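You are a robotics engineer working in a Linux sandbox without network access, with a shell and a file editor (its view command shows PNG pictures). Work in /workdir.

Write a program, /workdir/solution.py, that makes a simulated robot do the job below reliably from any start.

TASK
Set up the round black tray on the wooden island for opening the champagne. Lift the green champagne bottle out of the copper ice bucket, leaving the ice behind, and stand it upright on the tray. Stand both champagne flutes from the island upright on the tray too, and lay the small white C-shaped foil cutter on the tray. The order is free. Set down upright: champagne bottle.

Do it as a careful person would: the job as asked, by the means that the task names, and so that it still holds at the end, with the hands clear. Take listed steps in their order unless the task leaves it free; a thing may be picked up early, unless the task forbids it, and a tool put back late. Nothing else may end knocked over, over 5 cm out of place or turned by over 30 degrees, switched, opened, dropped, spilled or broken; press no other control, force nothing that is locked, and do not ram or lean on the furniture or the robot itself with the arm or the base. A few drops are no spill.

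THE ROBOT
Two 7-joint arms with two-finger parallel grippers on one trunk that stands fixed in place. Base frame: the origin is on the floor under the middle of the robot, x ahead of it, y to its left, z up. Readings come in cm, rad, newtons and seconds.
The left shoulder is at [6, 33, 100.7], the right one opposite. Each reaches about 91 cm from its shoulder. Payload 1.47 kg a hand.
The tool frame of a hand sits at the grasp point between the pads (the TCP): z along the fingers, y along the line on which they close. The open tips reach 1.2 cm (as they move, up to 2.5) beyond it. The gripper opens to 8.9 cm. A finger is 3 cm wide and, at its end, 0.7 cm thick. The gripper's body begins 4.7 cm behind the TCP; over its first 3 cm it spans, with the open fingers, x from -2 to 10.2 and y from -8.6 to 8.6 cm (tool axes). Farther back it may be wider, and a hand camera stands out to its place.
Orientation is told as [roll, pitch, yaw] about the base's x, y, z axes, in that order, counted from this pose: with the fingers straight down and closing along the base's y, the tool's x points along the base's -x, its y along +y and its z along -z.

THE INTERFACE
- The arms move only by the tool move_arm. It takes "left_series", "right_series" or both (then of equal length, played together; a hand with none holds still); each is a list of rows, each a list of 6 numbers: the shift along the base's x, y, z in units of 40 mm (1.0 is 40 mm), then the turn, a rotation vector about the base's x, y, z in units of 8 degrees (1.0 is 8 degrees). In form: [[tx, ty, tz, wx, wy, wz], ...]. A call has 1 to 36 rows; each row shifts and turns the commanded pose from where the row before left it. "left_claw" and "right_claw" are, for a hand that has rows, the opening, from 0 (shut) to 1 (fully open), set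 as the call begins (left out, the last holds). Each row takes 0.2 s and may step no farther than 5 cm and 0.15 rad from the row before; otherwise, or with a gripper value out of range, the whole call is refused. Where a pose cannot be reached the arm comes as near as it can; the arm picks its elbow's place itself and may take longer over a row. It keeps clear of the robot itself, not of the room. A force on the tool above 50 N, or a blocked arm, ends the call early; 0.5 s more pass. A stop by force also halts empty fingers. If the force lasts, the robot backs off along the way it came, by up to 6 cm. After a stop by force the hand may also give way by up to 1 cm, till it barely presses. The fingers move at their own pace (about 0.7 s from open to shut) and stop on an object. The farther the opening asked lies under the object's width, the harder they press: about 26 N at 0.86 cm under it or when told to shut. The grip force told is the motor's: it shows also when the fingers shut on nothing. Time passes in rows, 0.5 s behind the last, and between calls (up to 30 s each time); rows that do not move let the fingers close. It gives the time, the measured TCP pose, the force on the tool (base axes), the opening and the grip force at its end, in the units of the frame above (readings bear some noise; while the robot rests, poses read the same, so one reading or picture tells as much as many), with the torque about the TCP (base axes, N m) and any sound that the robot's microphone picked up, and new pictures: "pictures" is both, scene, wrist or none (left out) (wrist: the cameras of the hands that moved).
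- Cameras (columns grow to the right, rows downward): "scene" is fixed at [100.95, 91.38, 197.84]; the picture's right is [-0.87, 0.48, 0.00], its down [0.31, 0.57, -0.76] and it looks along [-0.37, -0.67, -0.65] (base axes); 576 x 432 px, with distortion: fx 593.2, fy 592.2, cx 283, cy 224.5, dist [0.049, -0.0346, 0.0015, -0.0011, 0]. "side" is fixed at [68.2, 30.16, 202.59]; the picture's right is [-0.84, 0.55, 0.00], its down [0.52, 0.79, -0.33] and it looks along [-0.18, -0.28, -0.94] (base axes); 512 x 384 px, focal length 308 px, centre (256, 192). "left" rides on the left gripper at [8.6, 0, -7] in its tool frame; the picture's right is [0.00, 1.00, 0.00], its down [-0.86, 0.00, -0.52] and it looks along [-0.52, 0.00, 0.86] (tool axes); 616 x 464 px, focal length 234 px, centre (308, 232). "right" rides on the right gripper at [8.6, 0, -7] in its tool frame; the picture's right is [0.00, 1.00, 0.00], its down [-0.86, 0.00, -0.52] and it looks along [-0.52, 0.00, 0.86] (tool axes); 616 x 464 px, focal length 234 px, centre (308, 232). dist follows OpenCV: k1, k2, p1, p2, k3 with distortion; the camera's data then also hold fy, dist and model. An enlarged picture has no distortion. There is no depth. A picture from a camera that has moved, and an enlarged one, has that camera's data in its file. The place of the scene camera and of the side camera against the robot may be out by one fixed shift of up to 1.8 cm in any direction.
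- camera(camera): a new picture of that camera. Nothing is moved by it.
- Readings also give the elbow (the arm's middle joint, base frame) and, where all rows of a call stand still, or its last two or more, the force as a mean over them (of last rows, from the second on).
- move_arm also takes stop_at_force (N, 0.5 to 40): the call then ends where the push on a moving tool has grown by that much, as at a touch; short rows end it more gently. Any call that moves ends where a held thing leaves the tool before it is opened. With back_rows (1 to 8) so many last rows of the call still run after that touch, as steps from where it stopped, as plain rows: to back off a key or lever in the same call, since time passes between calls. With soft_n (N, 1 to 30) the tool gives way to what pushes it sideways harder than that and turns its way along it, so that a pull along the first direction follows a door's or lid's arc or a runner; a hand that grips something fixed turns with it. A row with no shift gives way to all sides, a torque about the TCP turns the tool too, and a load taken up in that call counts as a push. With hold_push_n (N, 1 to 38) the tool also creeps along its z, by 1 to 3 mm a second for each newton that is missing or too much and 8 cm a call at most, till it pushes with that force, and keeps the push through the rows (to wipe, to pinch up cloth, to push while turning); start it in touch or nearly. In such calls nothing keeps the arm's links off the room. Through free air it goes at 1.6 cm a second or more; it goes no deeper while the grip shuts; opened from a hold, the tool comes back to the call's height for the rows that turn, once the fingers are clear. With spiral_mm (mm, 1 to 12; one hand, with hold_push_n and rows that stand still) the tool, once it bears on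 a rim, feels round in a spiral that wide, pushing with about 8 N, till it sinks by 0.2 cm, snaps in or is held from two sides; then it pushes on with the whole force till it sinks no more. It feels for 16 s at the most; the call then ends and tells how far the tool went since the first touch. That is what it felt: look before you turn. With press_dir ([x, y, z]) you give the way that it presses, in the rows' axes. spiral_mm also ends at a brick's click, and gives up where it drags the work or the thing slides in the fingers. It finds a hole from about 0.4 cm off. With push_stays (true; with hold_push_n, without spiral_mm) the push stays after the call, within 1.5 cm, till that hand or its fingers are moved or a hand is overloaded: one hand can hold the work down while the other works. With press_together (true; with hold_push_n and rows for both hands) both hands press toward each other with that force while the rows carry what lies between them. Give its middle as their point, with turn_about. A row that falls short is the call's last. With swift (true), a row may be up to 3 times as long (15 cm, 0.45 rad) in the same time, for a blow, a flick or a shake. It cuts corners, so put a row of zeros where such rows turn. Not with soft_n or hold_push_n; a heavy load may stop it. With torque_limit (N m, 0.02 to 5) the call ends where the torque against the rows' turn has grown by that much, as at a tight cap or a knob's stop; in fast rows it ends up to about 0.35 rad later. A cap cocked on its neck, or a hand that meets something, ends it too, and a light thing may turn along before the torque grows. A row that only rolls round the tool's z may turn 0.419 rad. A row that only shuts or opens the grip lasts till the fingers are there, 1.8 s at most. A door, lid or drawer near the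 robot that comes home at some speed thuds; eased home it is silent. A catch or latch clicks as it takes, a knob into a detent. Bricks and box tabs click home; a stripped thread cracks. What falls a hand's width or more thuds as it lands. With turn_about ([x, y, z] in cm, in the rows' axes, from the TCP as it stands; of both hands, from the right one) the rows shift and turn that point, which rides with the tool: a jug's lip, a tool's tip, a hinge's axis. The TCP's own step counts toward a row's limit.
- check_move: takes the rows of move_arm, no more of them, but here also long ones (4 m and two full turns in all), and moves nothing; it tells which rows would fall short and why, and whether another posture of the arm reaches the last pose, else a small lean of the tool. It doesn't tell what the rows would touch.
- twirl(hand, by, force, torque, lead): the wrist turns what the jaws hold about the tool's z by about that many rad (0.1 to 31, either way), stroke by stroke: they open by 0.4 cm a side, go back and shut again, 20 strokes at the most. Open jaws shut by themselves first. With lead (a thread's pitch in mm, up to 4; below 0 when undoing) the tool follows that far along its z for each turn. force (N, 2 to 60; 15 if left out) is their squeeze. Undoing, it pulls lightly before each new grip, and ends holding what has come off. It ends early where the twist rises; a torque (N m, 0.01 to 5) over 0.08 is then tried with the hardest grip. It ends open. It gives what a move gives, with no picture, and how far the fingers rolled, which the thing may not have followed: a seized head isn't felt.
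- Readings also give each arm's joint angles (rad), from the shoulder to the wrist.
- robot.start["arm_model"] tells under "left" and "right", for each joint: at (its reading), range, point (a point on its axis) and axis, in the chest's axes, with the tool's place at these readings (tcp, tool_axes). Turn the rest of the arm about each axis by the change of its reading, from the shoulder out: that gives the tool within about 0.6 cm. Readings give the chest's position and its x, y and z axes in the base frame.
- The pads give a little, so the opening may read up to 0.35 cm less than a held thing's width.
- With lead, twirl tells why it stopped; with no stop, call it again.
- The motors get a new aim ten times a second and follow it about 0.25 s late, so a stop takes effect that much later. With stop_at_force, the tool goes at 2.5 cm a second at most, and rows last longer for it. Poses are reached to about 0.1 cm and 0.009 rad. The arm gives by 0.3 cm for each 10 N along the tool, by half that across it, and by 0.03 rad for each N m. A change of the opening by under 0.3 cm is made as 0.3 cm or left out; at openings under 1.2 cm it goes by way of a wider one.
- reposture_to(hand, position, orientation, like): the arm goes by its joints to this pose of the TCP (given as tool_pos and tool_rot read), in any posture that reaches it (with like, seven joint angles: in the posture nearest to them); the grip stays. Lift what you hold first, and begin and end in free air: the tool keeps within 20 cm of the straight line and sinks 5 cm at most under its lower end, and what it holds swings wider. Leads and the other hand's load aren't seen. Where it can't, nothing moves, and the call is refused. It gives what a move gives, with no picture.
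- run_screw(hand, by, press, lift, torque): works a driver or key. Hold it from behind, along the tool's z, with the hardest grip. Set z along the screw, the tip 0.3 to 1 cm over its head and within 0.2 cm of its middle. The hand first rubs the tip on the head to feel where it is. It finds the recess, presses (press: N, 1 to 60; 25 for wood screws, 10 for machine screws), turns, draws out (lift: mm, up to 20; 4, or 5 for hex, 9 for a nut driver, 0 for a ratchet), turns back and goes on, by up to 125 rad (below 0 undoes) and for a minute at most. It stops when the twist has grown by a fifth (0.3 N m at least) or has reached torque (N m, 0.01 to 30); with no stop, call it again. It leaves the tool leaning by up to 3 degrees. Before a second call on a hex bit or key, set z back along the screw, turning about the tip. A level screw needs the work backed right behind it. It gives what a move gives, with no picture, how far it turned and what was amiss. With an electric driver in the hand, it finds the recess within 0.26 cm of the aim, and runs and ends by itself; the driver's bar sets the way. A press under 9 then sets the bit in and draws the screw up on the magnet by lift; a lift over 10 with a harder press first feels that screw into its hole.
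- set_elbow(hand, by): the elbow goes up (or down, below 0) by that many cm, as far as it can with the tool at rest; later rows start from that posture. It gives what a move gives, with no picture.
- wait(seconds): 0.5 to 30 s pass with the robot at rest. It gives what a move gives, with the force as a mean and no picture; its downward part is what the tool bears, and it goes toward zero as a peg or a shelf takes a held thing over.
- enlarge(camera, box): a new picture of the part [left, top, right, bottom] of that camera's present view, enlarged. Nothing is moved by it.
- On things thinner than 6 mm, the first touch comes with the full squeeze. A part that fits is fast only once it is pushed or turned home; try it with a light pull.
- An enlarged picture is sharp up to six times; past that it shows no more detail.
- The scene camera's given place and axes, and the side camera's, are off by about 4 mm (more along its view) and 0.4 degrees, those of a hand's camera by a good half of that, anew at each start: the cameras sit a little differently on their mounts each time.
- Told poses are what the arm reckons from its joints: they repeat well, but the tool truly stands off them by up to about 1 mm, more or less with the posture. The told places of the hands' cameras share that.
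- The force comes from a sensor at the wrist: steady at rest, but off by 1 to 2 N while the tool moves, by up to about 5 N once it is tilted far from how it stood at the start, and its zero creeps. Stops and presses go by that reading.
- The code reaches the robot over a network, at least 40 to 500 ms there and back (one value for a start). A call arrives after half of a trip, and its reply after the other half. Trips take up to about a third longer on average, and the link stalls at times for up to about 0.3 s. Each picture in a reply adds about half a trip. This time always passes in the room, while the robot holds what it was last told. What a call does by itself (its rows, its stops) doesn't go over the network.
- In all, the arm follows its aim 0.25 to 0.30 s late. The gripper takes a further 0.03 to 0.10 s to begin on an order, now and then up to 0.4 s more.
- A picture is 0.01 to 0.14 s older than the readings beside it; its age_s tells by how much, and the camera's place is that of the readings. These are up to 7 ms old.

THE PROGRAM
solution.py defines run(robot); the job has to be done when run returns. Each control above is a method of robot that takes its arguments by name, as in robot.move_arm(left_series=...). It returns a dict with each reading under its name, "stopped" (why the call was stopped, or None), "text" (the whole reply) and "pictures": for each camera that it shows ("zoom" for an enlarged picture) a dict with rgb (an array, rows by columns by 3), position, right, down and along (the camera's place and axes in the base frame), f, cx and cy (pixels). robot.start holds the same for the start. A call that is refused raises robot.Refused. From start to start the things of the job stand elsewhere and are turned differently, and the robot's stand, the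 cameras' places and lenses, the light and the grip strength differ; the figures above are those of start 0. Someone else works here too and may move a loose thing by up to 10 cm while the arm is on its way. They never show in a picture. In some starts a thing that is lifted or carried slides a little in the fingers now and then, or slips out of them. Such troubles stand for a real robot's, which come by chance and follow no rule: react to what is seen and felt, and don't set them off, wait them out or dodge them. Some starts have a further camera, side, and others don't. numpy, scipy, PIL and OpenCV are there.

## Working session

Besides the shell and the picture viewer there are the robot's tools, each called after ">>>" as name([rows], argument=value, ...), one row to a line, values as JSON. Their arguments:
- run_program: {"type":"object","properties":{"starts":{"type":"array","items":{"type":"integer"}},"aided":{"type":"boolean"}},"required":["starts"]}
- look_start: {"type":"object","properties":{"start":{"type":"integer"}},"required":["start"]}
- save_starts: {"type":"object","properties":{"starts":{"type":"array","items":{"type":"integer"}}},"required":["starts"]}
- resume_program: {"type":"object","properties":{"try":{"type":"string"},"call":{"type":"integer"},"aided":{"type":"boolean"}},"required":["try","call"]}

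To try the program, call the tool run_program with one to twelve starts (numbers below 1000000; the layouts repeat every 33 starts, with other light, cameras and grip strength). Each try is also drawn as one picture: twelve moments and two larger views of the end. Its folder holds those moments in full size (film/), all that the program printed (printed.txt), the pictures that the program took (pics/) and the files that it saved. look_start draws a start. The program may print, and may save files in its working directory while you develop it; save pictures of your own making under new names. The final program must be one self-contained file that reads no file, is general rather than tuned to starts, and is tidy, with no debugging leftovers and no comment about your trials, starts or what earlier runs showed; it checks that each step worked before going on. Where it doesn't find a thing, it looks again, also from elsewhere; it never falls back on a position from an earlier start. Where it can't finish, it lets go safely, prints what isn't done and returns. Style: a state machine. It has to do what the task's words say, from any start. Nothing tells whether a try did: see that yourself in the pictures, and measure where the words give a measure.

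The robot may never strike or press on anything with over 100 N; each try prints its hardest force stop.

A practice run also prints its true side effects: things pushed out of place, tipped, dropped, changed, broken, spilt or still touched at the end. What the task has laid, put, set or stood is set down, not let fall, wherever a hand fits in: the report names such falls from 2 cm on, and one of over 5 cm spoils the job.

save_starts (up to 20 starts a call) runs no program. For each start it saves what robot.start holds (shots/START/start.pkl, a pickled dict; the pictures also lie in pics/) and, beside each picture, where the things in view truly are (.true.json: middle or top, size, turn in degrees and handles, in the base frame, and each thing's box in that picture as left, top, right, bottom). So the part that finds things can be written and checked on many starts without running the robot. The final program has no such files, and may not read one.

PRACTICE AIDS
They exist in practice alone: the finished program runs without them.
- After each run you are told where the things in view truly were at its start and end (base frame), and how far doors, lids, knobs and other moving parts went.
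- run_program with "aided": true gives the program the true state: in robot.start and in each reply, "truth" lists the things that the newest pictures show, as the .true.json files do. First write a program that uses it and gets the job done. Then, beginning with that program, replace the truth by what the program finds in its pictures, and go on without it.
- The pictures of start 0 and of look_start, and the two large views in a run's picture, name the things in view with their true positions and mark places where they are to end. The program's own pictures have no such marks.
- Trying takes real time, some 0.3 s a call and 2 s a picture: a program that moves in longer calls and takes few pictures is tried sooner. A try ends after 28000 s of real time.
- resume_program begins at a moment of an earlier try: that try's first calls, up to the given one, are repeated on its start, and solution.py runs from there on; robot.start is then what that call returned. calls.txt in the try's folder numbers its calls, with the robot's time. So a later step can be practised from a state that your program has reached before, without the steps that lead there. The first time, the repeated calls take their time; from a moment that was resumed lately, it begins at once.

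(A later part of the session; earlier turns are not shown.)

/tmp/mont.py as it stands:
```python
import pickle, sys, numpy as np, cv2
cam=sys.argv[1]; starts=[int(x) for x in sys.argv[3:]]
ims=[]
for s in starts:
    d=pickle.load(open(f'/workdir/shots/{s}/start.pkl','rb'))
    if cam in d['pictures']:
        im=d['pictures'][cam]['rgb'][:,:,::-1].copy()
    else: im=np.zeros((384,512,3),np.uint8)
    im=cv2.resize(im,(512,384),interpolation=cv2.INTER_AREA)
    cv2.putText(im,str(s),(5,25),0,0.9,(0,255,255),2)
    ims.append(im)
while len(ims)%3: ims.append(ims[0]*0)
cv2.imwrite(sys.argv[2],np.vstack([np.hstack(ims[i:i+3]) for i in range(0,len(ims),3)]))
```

View /tmp/v/a.png

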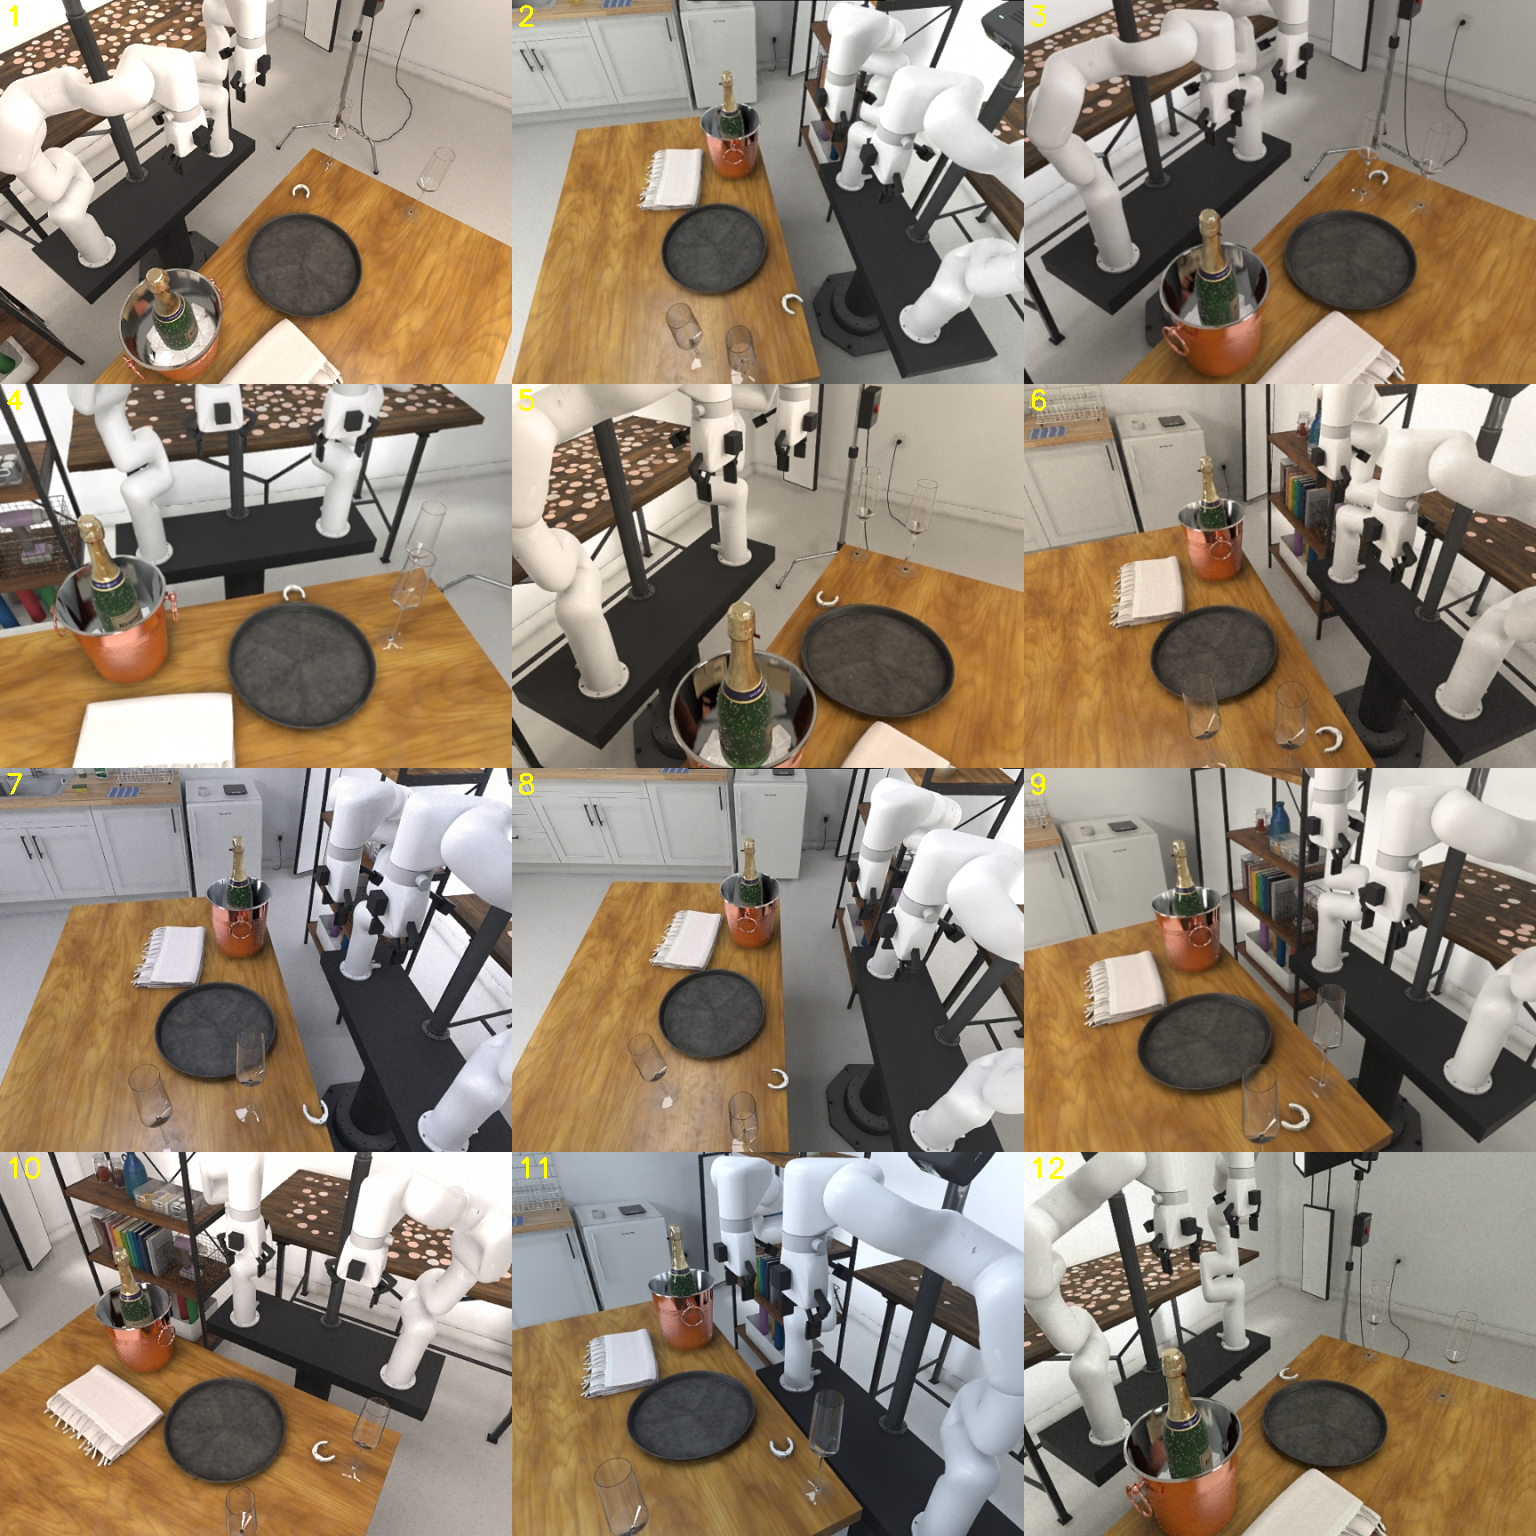

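```bash
cd /workdir; python3 /tmp/mont.py side /tmp/v/b.png 1 2 3 4 5 6 7 8 9 10 11 12;  python3 /tmp/mont.py left /tmp/v/c.png 1 2 3 4 5 6 7 8 9 10 11 12; python3 - <<'E'
import pickle
for s in range(40):
    d=pickle.load(open(f'/workdir/shots/{s}/start.pkl','rb'))
    p=d['pictures']
    print(s,[ (c,p[c]['rgb'].shape[:2],p[c]['f'],p[c].get('model')) for c in p], p['side']['position'] if 'side' in p else None, d['left_tool_rot'], d['right_tool_rot'])
E
```

```text
0 [('scene', (432, 576), 593.2, 'radial'), ('right', (464, 616), 234.2, None), ('left', (464, 616), 234.2, None), ('side', (384, 512), 308.1, None)] [ 68.2   30.16 202.59] [0.0, 0.0, 0.0] [0.0, 0.0, 0.0]
1 [('scene', (432, 576), 419.1, 'radial'), ('right', (464, 616), 234.2, None), ('left', (464, 616), 234.2, None), ('side', (384, 512), 313.8, None)] [ 48.17  24.49 207.95] [0.0, -0.002, 0.0] [0.002, 0.0, -0.002]
2 [('scene', (432, 576), 381.9, 'radial'), ('right', (464, 616), 234.2, None), ('left', (464, 616), 234.2, None), ('side', (384, 512), 359.5, None)] [ 65.5  -26.89 205.45] [0.0, 0.0, 0.0] [0.001, 0.0, -0.002]
3 [('scene', (432, 576), 593.2, 'radial'), ('right', (464, 616), 234.2, None), ('left', (464, 616), 234.2, None), ('side', (384, 512), 317.9, None)] [ 60.26  17.58 203.36] [0.0, 0.002, 0.0] [0.0, -0.002, -0.002]
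4 [('scene', (432, 576), 482.4, 'radial'), ('right', (464, 616), 234.2, None), ('left', (464, 616), 234.2, None), ('side', (384, 512), 314.0, None)] [ 54.14  16.44 203.6 ] [0.0, 0.0, 0.0] [0.002, 0.0, -0.002]
5 [('scene', (432, 576), 486.3, 'radial'), ('right', (464, 616), 234.2, None), ('left', (464, 616), 234.2, None), ('side', (384, 512), 299.6, None)] [ 59.58  33.7  199.03] [0.0, 0.0, 0.0] [0.0, 0.0, 0.0]
6 [('scene', (432, 576), 432.8, 'radial'), ('right', (464, 616), 234.2, None), ('left', (464, 616), 234.2, None), ('side', (384, 512), 302.7, None)] [ 62.76  19.59 207.96] [0.002, 0.0, -0.001] [0.0, 0.0, 0.0]
7 [('scene', (432, 576), 409.7, 'radial'), ('right', (464, 616), 234.2, None), ('left', (464, 616), 234.2, None), ('side', (384, 512), 416.2, None)] [ 73.61  40.92 233.03] [0.0, 0.0, 0.004] [-0.002, 0.002, 0.002]
8 [('scene', (432, 576), 381.9, 'radial'), ('right', (464, 616), 234.2, None), ('left', (464, 616), 234.2, None), ('side', (384, 512), 351.6, None)] [ 87.38  15.65 203.06] [-0.002, 0.0, 0.002] [0.0, 0.0, 0.0]
9 [('scene', (432, 576), 432.9, 'radial'), ('right', (464, 616), 234.2, None), ('left', (464, 616), 234.2, None), ('side', (384, 512), 292.9, None)] [ 60.    25.5  202.23] [0.0, 0.0, 0.0] [0.0, 0.0, -0.002]
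10 [('scene', (432, 576), 442.3, 'radial'), ('right', (464, 616), 234.2, None), ('left', (464, 616), 234.2, None), ('side', (384, 512), 357.3, None)] [ 75.11 -13.57 209.64] [0.0, 0.0, 0.0] [0.0, -0.001, 0.0]
11 [('scene', (432, 576), 431.3, 'radial'), ('right', (464, 616), 234.2, None), ('left', (464, 616), 234.2, None), ('side', (384, 512), 333.3, None)] [ 62.29  -0.32 207.3 ] [-0.002, 0.0, -0.002] [0.002, 0.0, 0.0]
12 [('scene', (432, 576), 426.4, 'radial'), ('right', (464, 616), 234.2, None), ('left', (464, 616), 234.2, None), ('side', (384, 512), 289.3, None)] [ 82.6   26.01 203.65] [0.0, 0.0, 0.0] [0.002, 0.0, 0.0]
13 [('scene', (432, 576), 531.0, 'radial'), ('right', (464, 616), 234.2, None), ('left', (464, 616), 234.2, None), ('side', (384, 512), 296.5, None)] [ 68.63  40.   201.32] [0.0, 0.0, 0.0] [0.0, 0.0, 0.0]
14 [('scene', (432, 576), 456.5, 'radial'), ('right', (464, 616), 234.2, None), ('left', (464, 616), 234.2, None), ('side', (384, 512), 273.0, None)] [ 59.68   6.45 206.09] [0.0, 0.0, 0.0] [0.0, 0.0, 0.0]
15 [('scene', (432, 576), 356.9, 'radial'), ('right', (464, 616), 234.2, None), ('left', (464, 616), 234.2, None), ('side', (384, 512), 354.8, None)] [ 39.15 -11.49 207.84] [0.0, 0.0, 0.0] [-0.002, 0.0, 0.0]
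16 [('scene', (432, 576), 384.6, 'radial'), ('right', (464, 616), 234.2, None), ('left', (464, 616), 234.2, None), ('side', (384, 512), 310.4, None)] [ 78.42  13.05 209.33] [0.0, -0.002, -0.002] [0.002, 0.002, -0.002]
17 [('scene', (432, 576), 456.7, 'radial'), ('right', (464, 616), 234.2, None), ('left', (464, 616), 234.2, None), ('side', (384, 512), 288.4, None)] [ 55.47  35.64 204.98] [0.0, 0.0, -0.002] [-0.001, 0.001, 0.0]
18 [('scene', (432, 576), 438.5, 'radial'), ('right', (464, 616), 234.2, None), ('left', (464, 616), 234.2, None), ('side', (384, 512), 297.5, None)] [ 63.84  18.66 210.16] [-0.002, -0.002, 0.0] [0.0, 0.0, -0.002]
19 [('scene', (432, 576), 471.8, 'radial'), ('right', (464, 616), 234.2, None), ('left', (464, 616), 234.2, None), ('side', (384, 512), 326.4, None)] [ 75.95  22.14 201.81] [-0.001, 0.0, -0.002] [0.0, -0.002, 0.0]
20 [('scene', (432, 576), 486.0, 'radial'), ('right', (464, 616), 234.2, None), ('left', (464, 616), 234.2, None), ('side', (384, 512), 292.8, None)] [ 80.54  17.71 202.66] [0.0, 0.0, 0.002] [0.0, 0.0, 0.0]
21 [('scene', (432, 576), 425.1, 'radial'), ('right', (464, 616), 234.2, None), ('left', (464, 616), 234.2, None), ('side', (384, 512), 302.7, None)] [ 69.59  35.32 198.66] [0.0, 0.0, 0.0] [0.0, 0.0, 0.0]
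22 [('scene', (432, 576), 439.9, 'radial'), ('right', (464, 616), 234.2, None), ('left', (464, 616), 234.2, None), ('side', (384, 512), 350.8, None)] [ 46.17  29.32 204.88] [0.0, -0.002, -0.004] [0.0, 0.0, 0.002]
23 [('scene', (432, 576), 429.8, 'radial'), ('right', (464, 616), 234.2, None), ('left', (464, 616), 234.2, None), ('side', (384, 512), 380.0, None)] [ 73.89  -1.95 202.32] [0.0, -0.002, 0.002] [0.0, 0.0, 0.001]
24 [('scene', (432, 576), 421.1, 'radial'), ('right', (464, 616), 234.2, None), ('left', (464, 616), 234.2, None), ('side', (384, 512), 416.0, None)] [ 79.73  43.21 232.36] [0.0, 0.0, 0.0] [0.002, 0.0, -0.003]
25 [('scene', (432, 576), 477.6, 'radial'), ('right', (464, 616), 234.2, None), ('left', (464, 616), 234.2, None), ('side', (384, 512), 307.4, None)] [ 63.3   24.47 205.15] [0.0, 0.0, 0.0] [0.0, 0.002, -0.002]
26 [('scene', (432, 576), 501.7, 'radial'), ('right', (464, 616), 234.2, None), ('left', (464, 616), 234.2, None), ('side', (384, 512), 356.9, None)] [ 60.83  36.19 200.02] [0.002, 0.0, 0.002] [0.002, -0.002, 0.0]
27 [('scene', (432, 576), 419.9, 'radial'), ('right', (464, 616), 234.2, None), ('left', (464, 616), 234.2, None), ('side', (384, 512), 289.5, None)] [ 68.92  37.72 205.91] [-0.002, 0.0, 0.002] [0.0, 0.0, 0.0]
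28 [('scene', (432, 576), 446.4, 'radial'), ('right', (464, 616), 234.2, None), ('left', (464, 616), 234.2, None), ('side', (384, 512), 309.2, None)] [ 51.11  33.21 198.99] [0.0, 0.0, 0.0] [0.0, 0.0, 0.0]
29 [('scene', (432, 576), 497.4, 'radial'), ('right', (464, 616), 234.2, None), ('left', (464, 616), 234.2, None), ('side', (384, 512), 313.3, None)] [ 51.62  25.35 204.4 ] [0.0, 0.002, 0.002] [0.0, 0.0, 0.0]
30 [('scene', (432, 576), 403.3, 'radial'), ('right', (464, 616), 234.2, None), ('left', (464, 616), 234.2, None), ('side', (384, 512), 305.2, None)] [ 80.68  24.57 203.29] [0.0, 0.0, 0.0] [0.0, 0.0, 0.0]
31 [('scene', (432, 576), 511.6, 'radial'), ('right', (464, 616), 234.2, None), ('left', (464, 616), 234.2, None), ('side', (384, 512), 316.0, None)] [ 60.51   8.55 205.08] [0.0, 0.002, 0.0] [0.0, -0.004, -0.002]
32 [('scene', (432, 576), 467.2, 'radial'), ('right', (464, 616), 234.2, None), ('left', (464, 616), 234.2, None), ('side', (384, 512), 323.9, None)] [ 63.89  31.42 201.87] [0.0, 0.0, 0.0] [0.002, 0.0, -0.002]
33 [('scene', (432, 576), 415.1, 'radial'), ('right', (464, 616), 234.2, None), ('left', (464, 616), 234.2, None), ('side', (384, 512), 463.7, None)] [ 36.02  42.57 232.95] [0.0, 0.002, -0.009] [0.0, 0.0, 0.002]
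34 [('scene', (432, 576), 428.4, 'radial'), ('right', (464, 616), 234.2, None), ('left', (464, 616), 234.2, None), ('side', (384, 512), 252.2, None)] [ 64.39  20.49 209.22] [0.0, 0.0, 0.002] [0.0, 0.0, 0.002]
35 [('scene', (432, 576), 538.6, 'radial'), ('right', (464, 616), 234.2, None), ('left', (464, 616), 234.2, None), ('side', (384, 512), 319.9, None)] [ 72.69  28.64 206.  ] [0.0, 0.0, 0.0] [0.0, 0.0, 0.0]
36 [('scene', (432, 576), 461.9, 'radial'), ('right', (464, 616), 234.2, None), ('left', (464, 616), 234.2, None), ('side', (384, 512), 296.4, None)] [ 57.18   3.97 205.2 ] [0.0, 0.002, 0.0] [0.0, 0.0, -0.001]
37 [('scene', (432, 576), 495.1, 'radial'), ('right', (464, 616), 234.2, None), ('left', (464, 616), 234.2, None), ('side', (384, 512), 326.4, None)] [ 57.5   32.91 198.63] [0.0, 0.0, 0.0] [0.0, 0.0, 0.0]
38 [('scene', (432, 576), 447.2, 'radial'), ('right', (464, 616), 234.2, None), ('left', (464, 616), 234.2, None), ('side', (384, 512), 290.5, None)] [ 56.51  19.19 204.16] [0.0, 0.0, 0.002] [0.002, 0.0, -0.004]
39 [('scene', (432, 576), 464.4, 'radial'), ('right', (464, 616), 234.2, None), ('left', (464, 616), 234.2, None), ('side', (384, 512), 309.8, None)] [ 68.15  29.92 203.53] [0.002, 0.002, 0.0] [0.0, 0.0, 0.002]
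```

View /tmp/v/b.png

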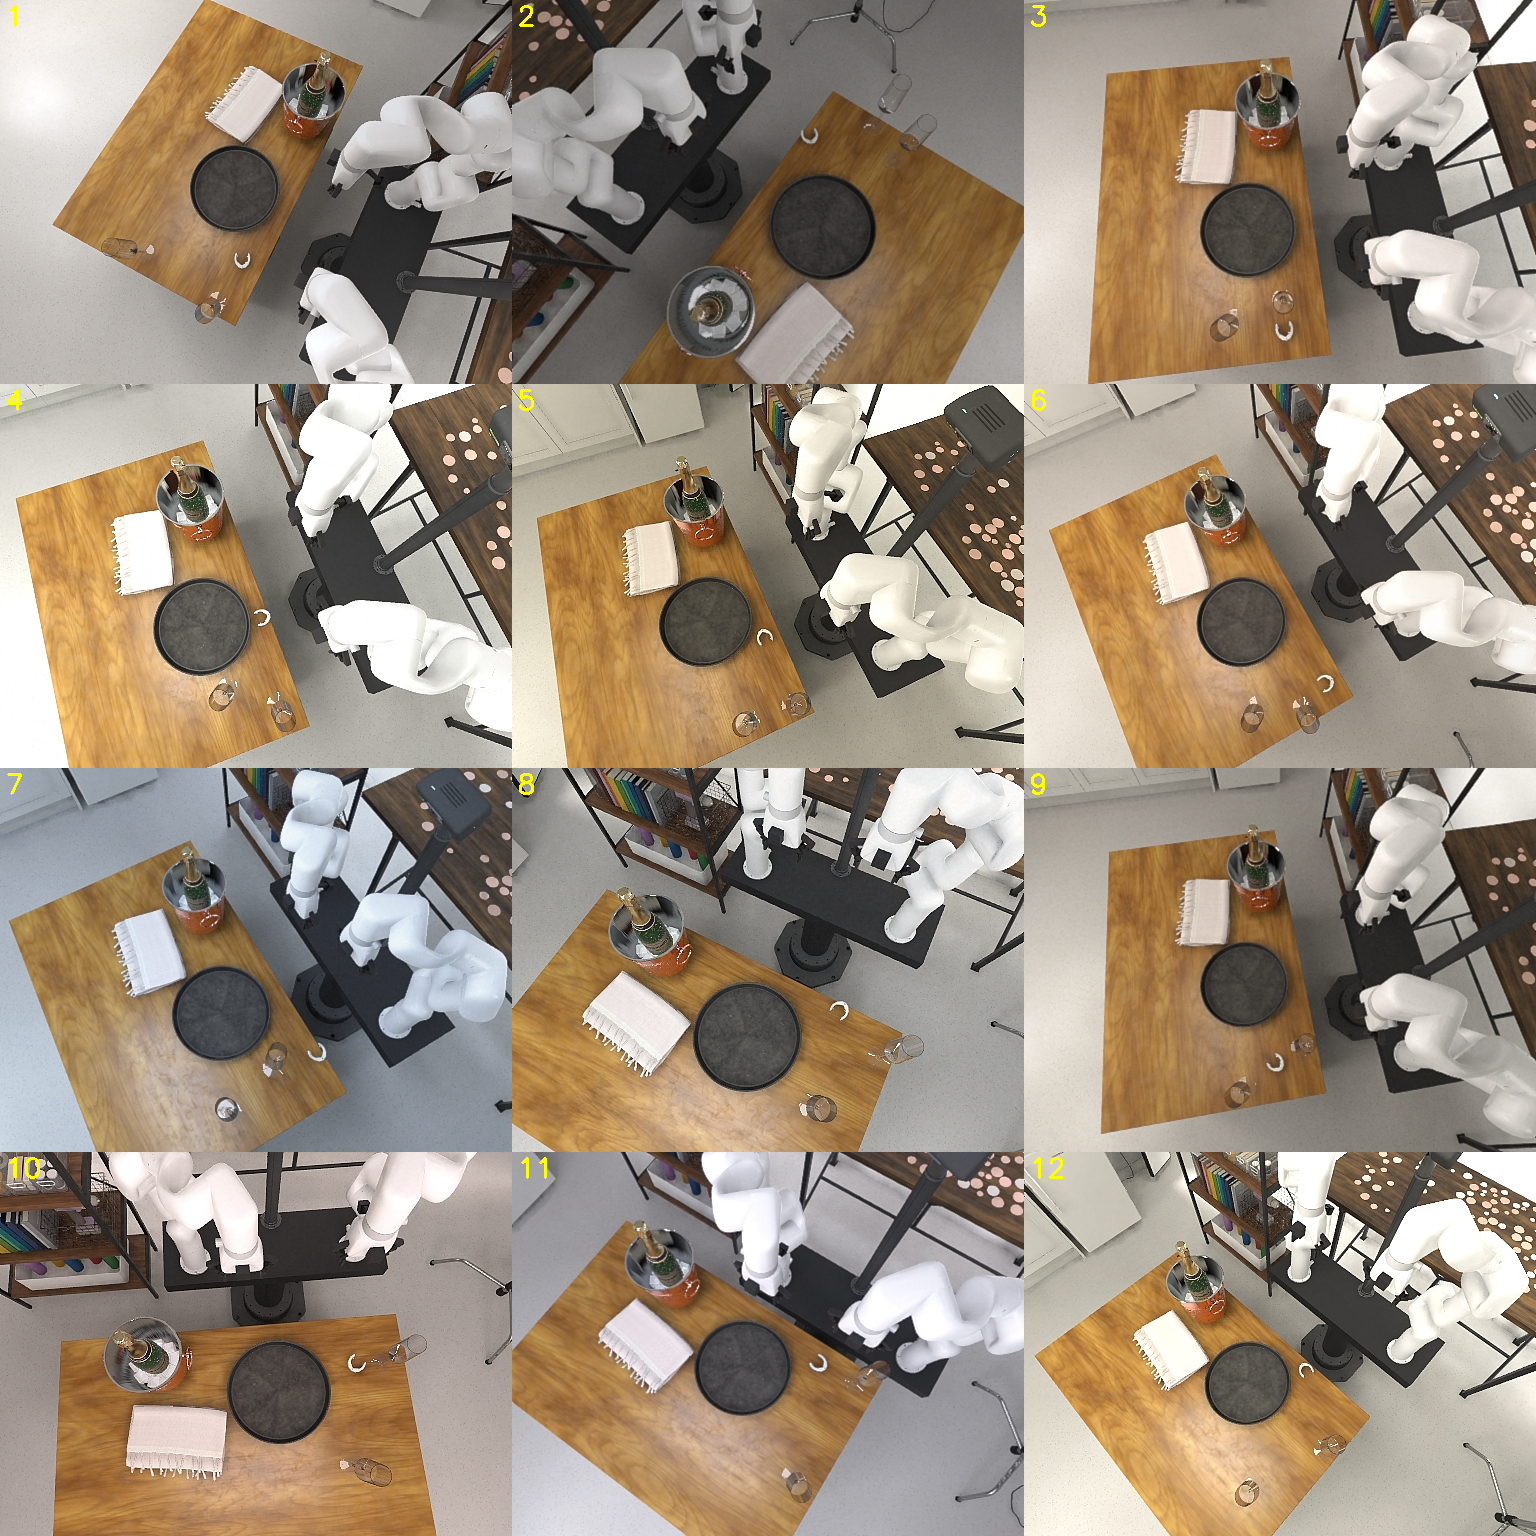

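View /tmp/v/c.png

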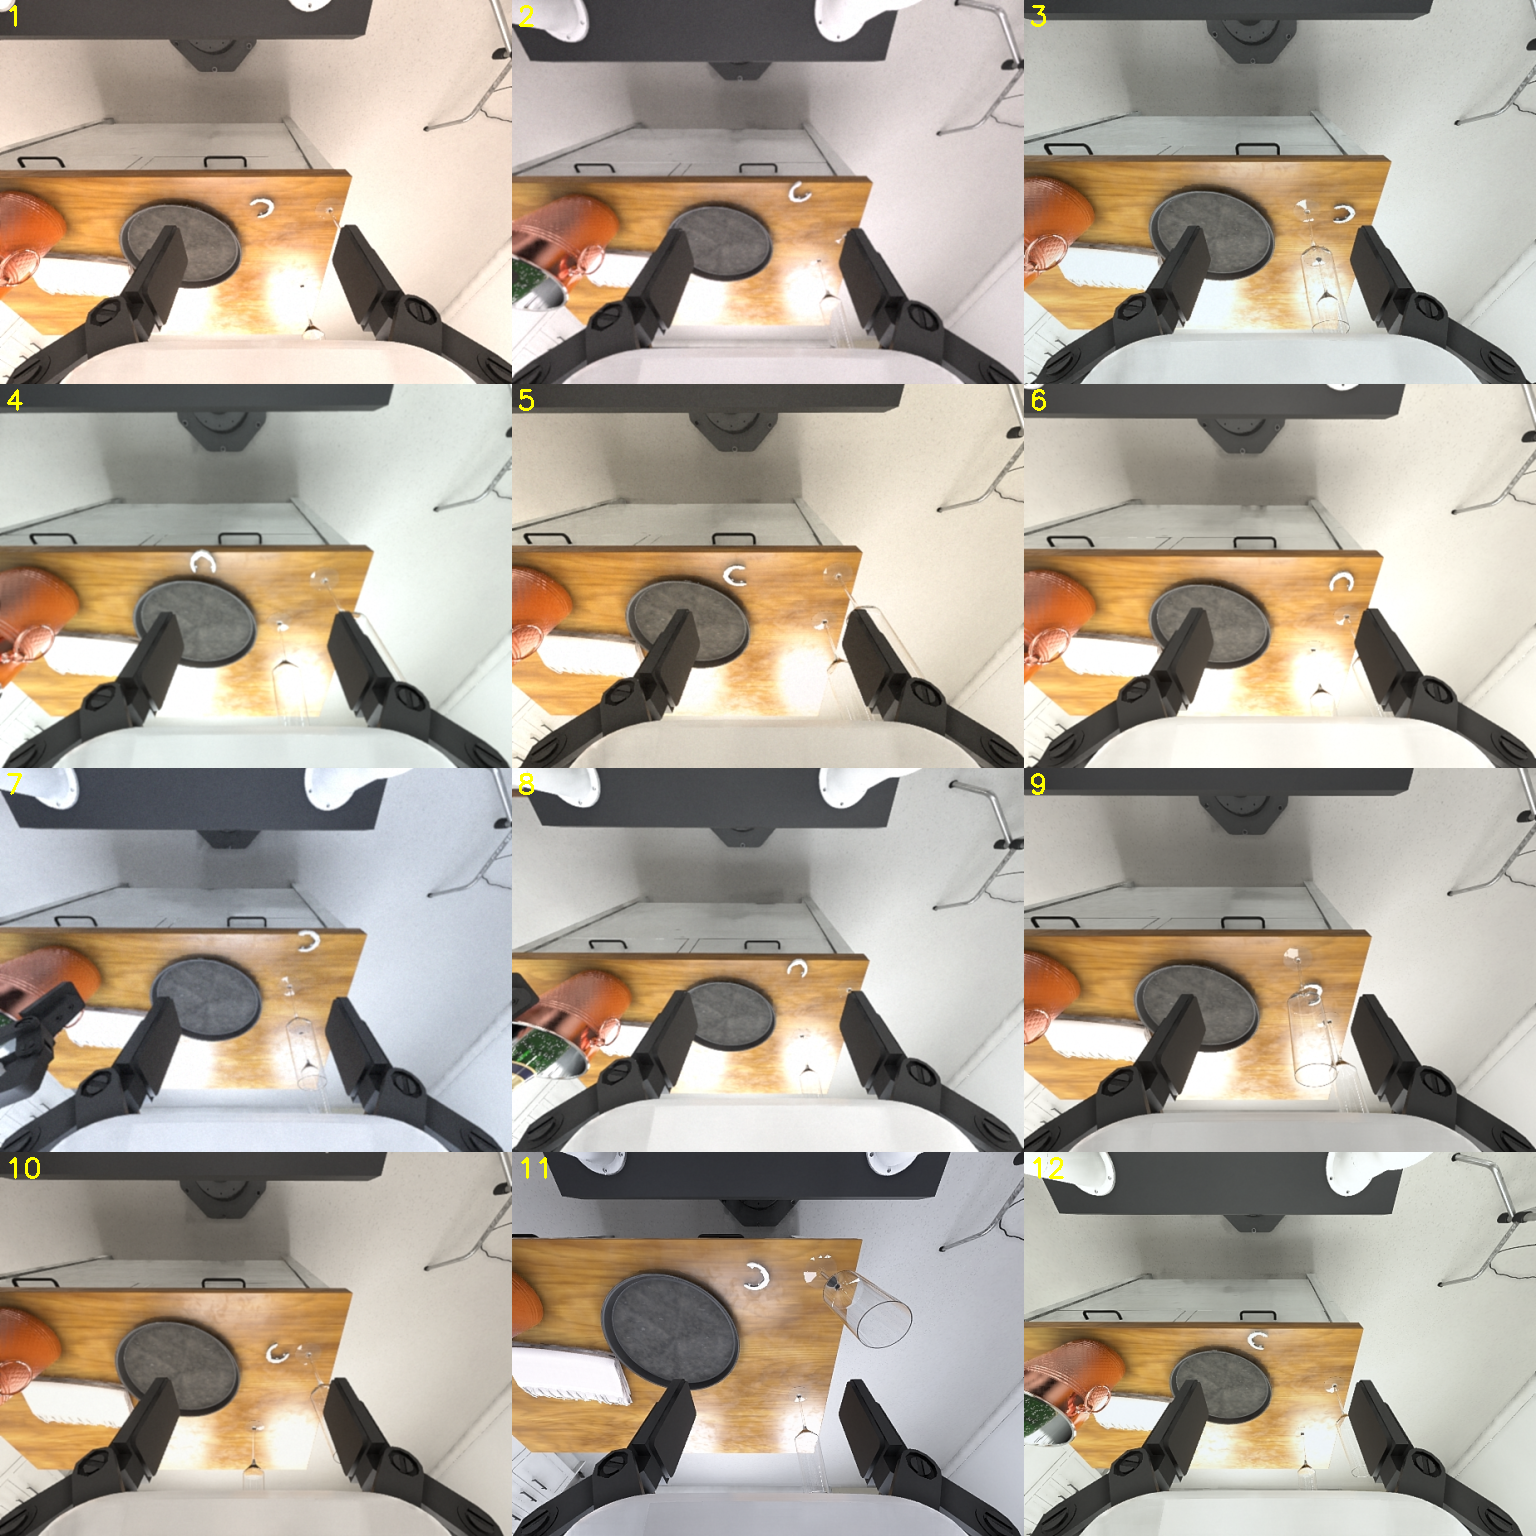

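```bash
mkdir -p /workdir/dev; cd /workdir; cat > dev/kin.py <<'E'
import numpy as np
from scipy.spatial.transform import Rotation as Rot
R0=np.diag([-1.,1,-1])
def rpy2R(r): return Rot.from_euler('xyz',r).as_matrix()@R0
def R2rpy(R): return Rot.from_matrix(R@R0).as_euler('xyz')
def toolR(az,pitch):
    "fingers toward azimuth az, pitch below horizontal, camera on top"
    z=np.array([np.cos(az)*np.cos(pitch),np.sin(az)*np.cos(pitch),-np.sin(pitch)])
    y=np.array([np.sin(az),-np.cos(az),0])
    return np.column_stack([np.cross(y,z),y,z])
def rod(a,t):
    K=np.array([[0,-a[2],a[1]],[a[2],0,-a[0]],[-a[1],a[0],0]])
    return np.eye(3)+np.sin(t)*K+(1-np.cos(t))*K@K
class Arm:
    def __init__(s,start,hand):
        m=start['arm_model'][hand]; c=np.array(start['chest position'])
        s.at=np.array(m['at']); s.ax=np.array(m['axis']); s.ax/=np.linalg.norm(s.ax,axis=1)[:,None]
        s.pt=np.array(m['point'])+c; s.rng=np.array(m['range']); s.tcp=np.array(m['tcp'])+c
        s.R=Rot.from_matrix(np.array(m['tool_axes']).T).as_matrix()
    def fk(s,q):
        R=np.eye(3); t=np.zeros(3); ax=[];pt=[]
        for i in range(7):
            ax.append(R@s.ax[i]); pt.append(R@s.pt[i]+t)
            Q=rod(s.ax[i],q[i]-s.at[i]); t=t+R@(s.pt[i]-Q@s.pt[i]); R=R@Q
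        return R@s.tcp+t,R@s.R,np.array(ax),np.array(pt)
    def ik(s,p,R,q0,n=100,pull=0.0):
        q=np.array(q0,float)
        for it in range(n):
            P,Q,ax,pt=s.fk(q)
            e=np.r_[(p-P)/30,Rot.from_matrix(R@Q.T).as_rotvec()]
            if np.abs(e).max()<1e-4: break
            J=np.vstack([np.cross(ax,P-pt).T/30,ax.T])
            dq=J.T@np.linalg.solve(J@J.T+2e-3*np.eye(6),e)
            dq*=min(1,0.3/np.abs(dq).max())
            q=np.clip(q+dq,s.rng[:,0]+.02,s.rng[:,1]-.02)
        return q,np.linalg.norm(e[:3])*30,np.linalg.norm(e[3:])
E
python3 - <<'E'
import sys; sys.path.insert(0,'/workdir/dev')
from kin import *
import pickle
np.set_printoptions(precision=2,suppress=True)
d=pickle.load(open('/workdir/shots/0/start.pkl','rb'))
for h in ['left','right']:
    a=Arm(d,h)
    P,Q,ax,pt=a.fk(np.zeros(7)); print(h,P,Q,ax,pt,sep='\n')
a=Arm(d,'left')
rng=np.random.default_rng(0)
for p,az,pi in [((40,35,115),0,0.2),((56,39,112),0,0.3),((94.7,24.8,110),-0.09,0.2),((70,10,114),-0.3,0.3)]:
    print(p,az,pi)
    for k in range(14):
        q,e,er=a.ik(np.array(p,float),toolR(az,pi),rng.uniform(a.rng[:,0],a.rng[:,1])*0.7)
        if e<0.2: print('  ',q,a.fk(q)[3][3],a.fk(q)[3][4])
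E
```

```text
left
[ -4.09  33.   188.91]
[[-1.  0.  0.]
 [-0. -1. -0.]
 [ 0. -0.  1.]]
[[ 0.  0. -1.]
 [-0.  1.  0.]
 [-0. -0. -1.]
 [-0.  1.  0.]
 [-0. -0. -1.]
 [-0.  1.  0.]
 [-0.  0. -1.]]
[[  6.    32.99 100.68]
 [  6.    32.99 100.68]
 [  6.    32.99 129.98]
 [ 11.25  32.99 129.98]
 [  3.51  32.99 164.24]
 [  3.51  32.99 164.24]
 [ -4.09  33.   173.93]]
right
[ -4.09 -33.01 188.91]
[[-1. -0.  0.]
 [ 0. -1. -0.]
 [ 0. -0.  1.]]
[[ 0.  0.  1.]
 [ 0.  1.  0.]
 [-0.  0.  1.]
 [ 0.  1. -0.]
 [ 0. -0.  1.]
 [ 0.  1.  0.]
 [ 0. -0.  1.]]
[[  6.   -33.01 100.68]
 [  6.   -33.01 100.68]
 [  6.   -33.01 129.98]
 [ 11.25 -33.01 129.98]
 [  3.5  -33.01 164.22]
 [  3.5  -33.01 164.22]
 [ -4.1  -33.01 173.93]]
(40, 35, 115) 0 0.2
   [ 0.06 -1.26 -0.45  3.02 -1.16  0.01  0.72] [-20.3   36.88 114.07] [ 14.68  40.02 114.32]
   [-2.25  1.83  2.45  2.97 -1.72  0.96  0.91] [-9.92 57.88 97.1 ] [ 14.89  40.99 115.33]
   [-0.   -1.29 -0.24  3.11 -0.42 -0.05  0.18] [-20.7   34.2  113.78] [ 14.33  36.35 112.58]
   [ 0.11 -1.08  0.07  2.69  2.46 -0.21 -2.38] [-17.24  35.25 119.15] [ 16.9   29.74 125.27]
   [ 1.38 -1.27 -0.39  2.85  1.4  -1.27 -1.6 ] [  3.01  59.49 113.91] [ 15.87  27.4  120.15]
   [-0.05 -1.06 -0.29  2.7  -2.45 -0.21  2.18] [-17.21  33.35 119.32] [ 16.67  41.24 124.14]
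(56, 39, 112) 0 0.3
   [ 0.39 -0.42 -0.48  2.25  3.03 -0.    3.03] [ -0.32  38.21 129.3 ] [ 34.66  39.77 126.51]
   [-1.35 -1.02  0.97  2.52  2.1   0.84 -1.5 ] [  5.13   9.12 118.45] [ 32.27  31.42 118.77]
   [ 0.45 -0.45 -0.55  2.69  0.04 -0.43 -0.27] [ -0.52  39.19 129.05] [ 30.26  36.98 112.29]
   [ 0.82 -0.56 -0.71  2.64  0.62 -0.49 -0.86] [  0.26  44.15 127.67] [ 30.95  33.26 114.53]
   [-1.56  2.04  2.17  2.59 -2.26  1.36  0.71] [10.7  60.4  90.08] [ 30.72  43.92 113.76]
   [-0.22 -0.33 -0.14  2.63 -0.7  -0.51  0.48] [  1.45  32.72 130.1 ] [ 30.44  42.53 112.87]
   [ 1.44 -1.8  -1.04  2.57 -2.18  1.15  0.84] [ 6.58 62.45 96.46] [ 30.93  44.66 114.46]
(94.7, 24.8, 110) -0.09 0.2
   [-0.22  1.28  0.99  0.57 -1.7   0.22  0.79] [ 35.16  34.9  106.36] [ 70.04  32.43 109.65]
   [ 0.27  1.16 -0.35  0.62  1.02  0.03 -0.7 ] [ 34.26  27.03 107.89] [ 69.02  22.21 109.2 ]
   [ 0.41  1.29 -1.05  0.57  1.74  0.24 -0.77] [ 34.31  25.64 106.21] [ 69.06  21.79 109.56]
   [-0.09  1.16  0.35  0.61 -1.05  0.04  0.72] [ 34.88  33.68 107.86] [ 69.94  32.07 109.31]
   [-0.04  1.13  0.21  0.65 -0.84 -0.    0.64] [ 34.74  33.16 108.44] [ 69.82  31.62 108.95]
   [-0.06  1.14  0.25  0.64 -0.9   0.01  0.67] [ 34.78  33.33 108.26] [ 69.86  31.78 109.07]
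   [-0.13  1.78  2.58  0.76 -2.84  0.66  0.28] [35.7  34.19 99.05] [ 69.36  29.18 107.74]
   [ 0.23  1.13 -0.22  0.66  0.82 -0.01 -0.62] [ 34.21  27.55 108.46] [ 68.99  22.68 108.84]
   [ 0.04  1.09  0.04  0.74 -0.41 -0.07  0.37] [ 34.42  31.76 109.45] [ 69.45  29.81 107.95]
(70, 10, 114) -0.3 0.3
   [ 0.69  0.19 -0.33  2.05  0.11 -0.35 -0.03] [ 15.03  27.8  128.57] [ 45.27  17.41 114.04]
   [ 2.82 -0.32 -2.17  1.91  0.94 -0.47 -1.05] [ 18.71  32.71 127.6 ] [ 44.47  10.98 117.71]
   [ 0.08  0.2   0.42  1.99  0.61 -0.38 -0.59] [ 16.37  29.96 128.42] [ 44.44  13.46 115.27]
   [ 2.61 -1.97 -0.88  2.01 -2.65  1.39  0.65] [32.44 43.84 92.37] [ 47.12  21.86 115.5 ]
   [ 0.54  0.22 -0.26  1.57 -2.83 -0.09  2.88] [ 16.48  28.24 128.13] [ 50.13  18.19 128.3 ]
   [ 2.2  -0.87 -1.5   1.87 -2.13  0.61  1.39] [ 23.25  47.79 119.9 ] [ 49.29  24.22 119.96]
   [ 3.03 -0.24 -2.47  1.96  0.76 -0.41 -0.79] [ 17.15  30.93 128.2 ] [ 44.37  12.28 116.18]
   [ 2.35 -1.52 -1.17  1.96 -2.37  1.1   0.99] [ 29.9   50.38 104.21] [ 48.16  23.38 117.28]
   [ 2.91 -0.27 -2.31  1.93  0.86 -0.44 -0.93] [ 17.88  31.78 127.95] [ 44.4   11.54 116.95]
   [ 0.16  0.19  0.33  2.    0.55 -0.37 -0.53] [ 16.15  29.67 128.47] [ 44.5   13.9  115.01]
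   [ 1.15  0.28 -0.99  2.01 -0.53 -0.37  0.69] [ 14.49  24.88 128.03] [ 47.26  22.11 115.71]
```

```bash
cd /workdir; cat > dev/base.py <<'E'
import sys, pickle, os
sys.path.insert(0,'/workdir/dev')
from kin import *
import cv2
np.set_printoptions(precision=2,suppress=True,linewidth=200)
def proj(pic,P):
    d=np.atleast_2d(P)-pic['position']; z=d@pic['along']; x=d@pic['right']/z; y=d@pic['down']/z
    if pic.get('dist') is not None:
        k1,k2,p1,p2,k3=pic['dist']; r=x*x+y*y; k=1+r*(k1+r*(k2+r*k3))
        x,y=x*k+2*p1*x*y+p2*(r+2*x*x),y*k+p1*(r+2*y*y)+2*p2*x*y
    return np.c_[pic['f']*x+pic['cx'],pic.get('fy',pic['f'])*y+pic['cy']]
E
cat > solution.py <<'E'
import os,sys
print(os.getcwd(), os.listdir('.'), os.path.exists('/workdir/dev/base.py'))
sys.path.insert(0,'/workdir/dev')
from base import *
def run(robot):
    s=robot.start; log=[]
    print([m for m in dir(robot) if not m.startswith('_')])
    T={}
    for t in s['truth']: T.setdefault(t['name'],[]).append(t)
    print(s['truth'])
    def zoom(cam,pic,P,half):
        u,v=proj(pic,np.array(P))[0]
        r=robot.enlarge(camera=cam,box=[int(u-half*4/3),int(v-half),int(u+half*4/3),int(v+half)])
        z=r['pictures']['zoom']; print(cam,u,v,{k:(v if k!='rgb' else v.shape) for k,v in z.items()},r['clock']); print(r['text'])
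        log.append(z)
    zoom('scene',s['pictures']['scene'],(62,-34,122),40)
    zoom('side',s['pictures']['side'],(55.5,19.3,88.6),30)
    zoom('side',s['pictures']['side'],(65,38,102),50)
    r=robot.reposture_to(hand='left',position=[45,25,122],orientation=list(R2rpy(toolR(0.5,0.3))),like=[0.2,-0.5,-0.3,2.6,0,-0.4,0])
    print(r['text'])
    r=robot.reposture_to(hand='right',position=[48,-25,128],orientation=list(R2rpy(toolR(-0.4,0.2))),like=[0.2,-0.5,-0.3,2.6,0,-0.4,0])
    print(r['text'])
    r=robot.camera(camera='left'); p=r['pictures']['left']; log.append(p)
    zoom('left',p,(56,39,104),130)
    zoom('left',p,(75.4,37.4,104),100)
    r=robot.camera(camera='right'); p=r['pictures']['right']; log.append(p)
    zoom('right',p,(62.3,-34,121),100)
    r=robot.camera(camera='scene')
    pickle.dump(log,open('log.pkl','wb'))
E
```

```text
(no output)
```

>>> run_program(starts=[0], aided=true)

```text
start 0: the program crashed; ended at 0 s after 1 calls; force stops 0; side effects: none; picture: runs/003_start0/film.png
truly, at the start (base frame, cm): champagne bottle middle [62.1, -34.0, 112.0], turned 90.0 degrees; round tray middle [74.0, 5.0, 89.2], turned 90.0 degrees; foil cutter middle [54.8, 19.3, 88.6], turned 90.0 degrees; champagne flute middle [56.0, 39.0, 102.3], turned -168.0 degrees; champagne flute middle [75.4, 37.4, 102.3], turned -120.0 degrees; foil hood middle [62.6, -33.9, 127.3], turned 90.0 degrees; right bucket ring handle middle [63.0, -22.2, 103.3], turned to 0.1 degrees (shut 0.0, open 150.0); ice cube middle [56.0, -34.1, 93.6], turned 99.0 degrees; foil cutter jaw middle [57.8, 18.9, 88.6], turned to -0.0 degrees (shut 0.0, open 22.0); copper ice bucket middle [62.2, -34.3, 99.3], turned 86.0 degrees; ice cube middle [57.1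, -37.7, 94.8], turned -170.0 degrees
truly, at the end (base frame, cm): champagne bottle middle [62.1, -34.0, 112.0], turned 90.0 degrees; round tray middle [74.0, 5.0, 89.2], turned 90.0 degrees; foil cutter middle [54.8, 19.3, 88.6], turned 90.0 degrees; champagne flute middle [56.0, 39.0, 102.3], turned -168.0 degrees; champagne flute middle [75.4, 37.4, 102.3], turned -120.0 degrees; foil hood middle [62.6, -33.9, 127.3], turned 90.0 degrees; right bucket ring handle middle [63.0, -22.2, 103.3], turned to 0.1 degrees (shut 0.0, open 150.0); ice cube middle [56.0, -34.1, 93.6], turned 99.0 degrees; foil cutter jaw middle [57.8, 18.9, 88.6], turned to -0.0 degrees (shut 0.0, open 22.0); copper ice bucket middle [62.2, -34.3, 99.3], turned 86.0 degrees; ice cube middle [57.1, -37.7, 94.8], turned -170.0 degrees
truly, parts that move: right bucket ring handle turns from 0 (shut) to 150 (open) degrees: 0.1 at the start, 0.1 to 0.1 on the way, 0.1 at the end; foil cutter jaw turns from 0 (shut) to 22 (open) degrees: -0 at the start, -0 to -0 on the way, -0 at the end
/workdir/runs/003_start0 ['.link', 'solution.py', 'printed.txt', 'pics'] True
['Refused', 'start']
[{'name': 'champagne bottle', 'centre': [62.1, -34.0, 112.0], 'size': [8.8, 8.8, 30.0], 'yaw': 90.0, 'tilt': 0, 'foot_top_z': [97.0, 127.0]}, {'name': 'round tray', 'centre': [74.0, 5.0, 89.2], 'size': [35.0, 35.0, 2.4], 'yaw': 90.0, 'tilt': 0, 'foot_top_z': [88.0, 90.4]}, {'name': 'foil cutter', 'centre': [54.8, 19.3, 88.6], 'size': [5.6, 3.5, 1.1], 'yaw': 90.0, 'tilt': 0, 'foot_top_z': [88.0, 89.1]}, {'name': 'champagne flute', 'centre': [56.0, 39.0, 102.3], 'size': [7.4, 7.4, 28.6], 'yaw': -168.0, 'tilt': 0, 'foot_top_z': [88.0, 116.6]}, {'name': 'champagne flute', 'centre': [75.4, 37.4, 102.3], 'size': [7.4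, 7.4, 28.6], 'yaw': -120.0, 'tilt': 0, 'foot_top_z': [88.0, 116.6]}, {'name': 'foil hood', 'centre': [62.6, -33.9, 127.3], 'size': [4.0, 4.8, 4.3], 'yaw': 90.0, 'tilt': 0, 'foot_top_z': [125.1, 129.4]}, {'name': 'right bucket ring handle', 'centre': [63.0, -22.2, 103.3], 'handles': [[63.0, -22.2, 99.9]], 'moves': 'turns', 'axis': [1.0, -0.07, 0.0], 'pivot': [63.0, -22.2, 106.7], 'now': 0.1, 'shut_open': [0.0, 150.0]}, {'name': 'ice cube', 'centre': [56.0, -34.1, 93.6], 'size': [3.6, 3.5, 3.5], 'yaw': 99.0, 'tilt': 90, 'foot_top_z': [91.9, 95.4]}, {'name': 'foil cutter jaw', 'centre': [57.8, 18.9, 88.6], 'moves': 'turns', 'axis': [0.0, 0.0, 1.0], 'pivot': [56.0, 17.1, 88.5], 'now': -0.0, 'shut_open': [0.0, 22.0]}, {'name': 'copper ice bucket', 'centre': [62.2, -34.3, 99.3], 'size': [26.1, 22.4, 22.5], 'yaw': 86.0, 'tilt': 0, 'foot_top_z': [88.0, 110.5]}, {'name': 'ice cube', 'centre': [57.1, -37.7, 94.8], 'size': [3.6, 3.6, 4.3], 'yaw': -170.0, 'tilt': 0, 'foot_top_z': [92.7, 97.0]}]
Traceback (most recent call last):
  File "solution.py", line 16, in run
    zoom('scene',s['pictures']['scene'],(62,-34,122),40)
    ~~~~^^^^^^^^^^^^^^^^^^^^^^^^^^^^^^^^^^^^^^^^^^^^^^^^
  File "solution.py", line 14, in zoom
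    z=r['pictures']['zoom']; print(cam,u,v,{k:(v if k!='rgb' else v.shape) for k,v in z.items()},r['clock']); print(r['text'])
                                                                                                 ~^^^^^^^^^
KeyError: 'clock'
```

```bash
cd /workdir; sed -i "s/,r\['clock'\]); print/,list(r)); print/" solution.py; sed -i "s/print(s\['truth'\])/pass/" solution.py
```

```text
(no output)
```

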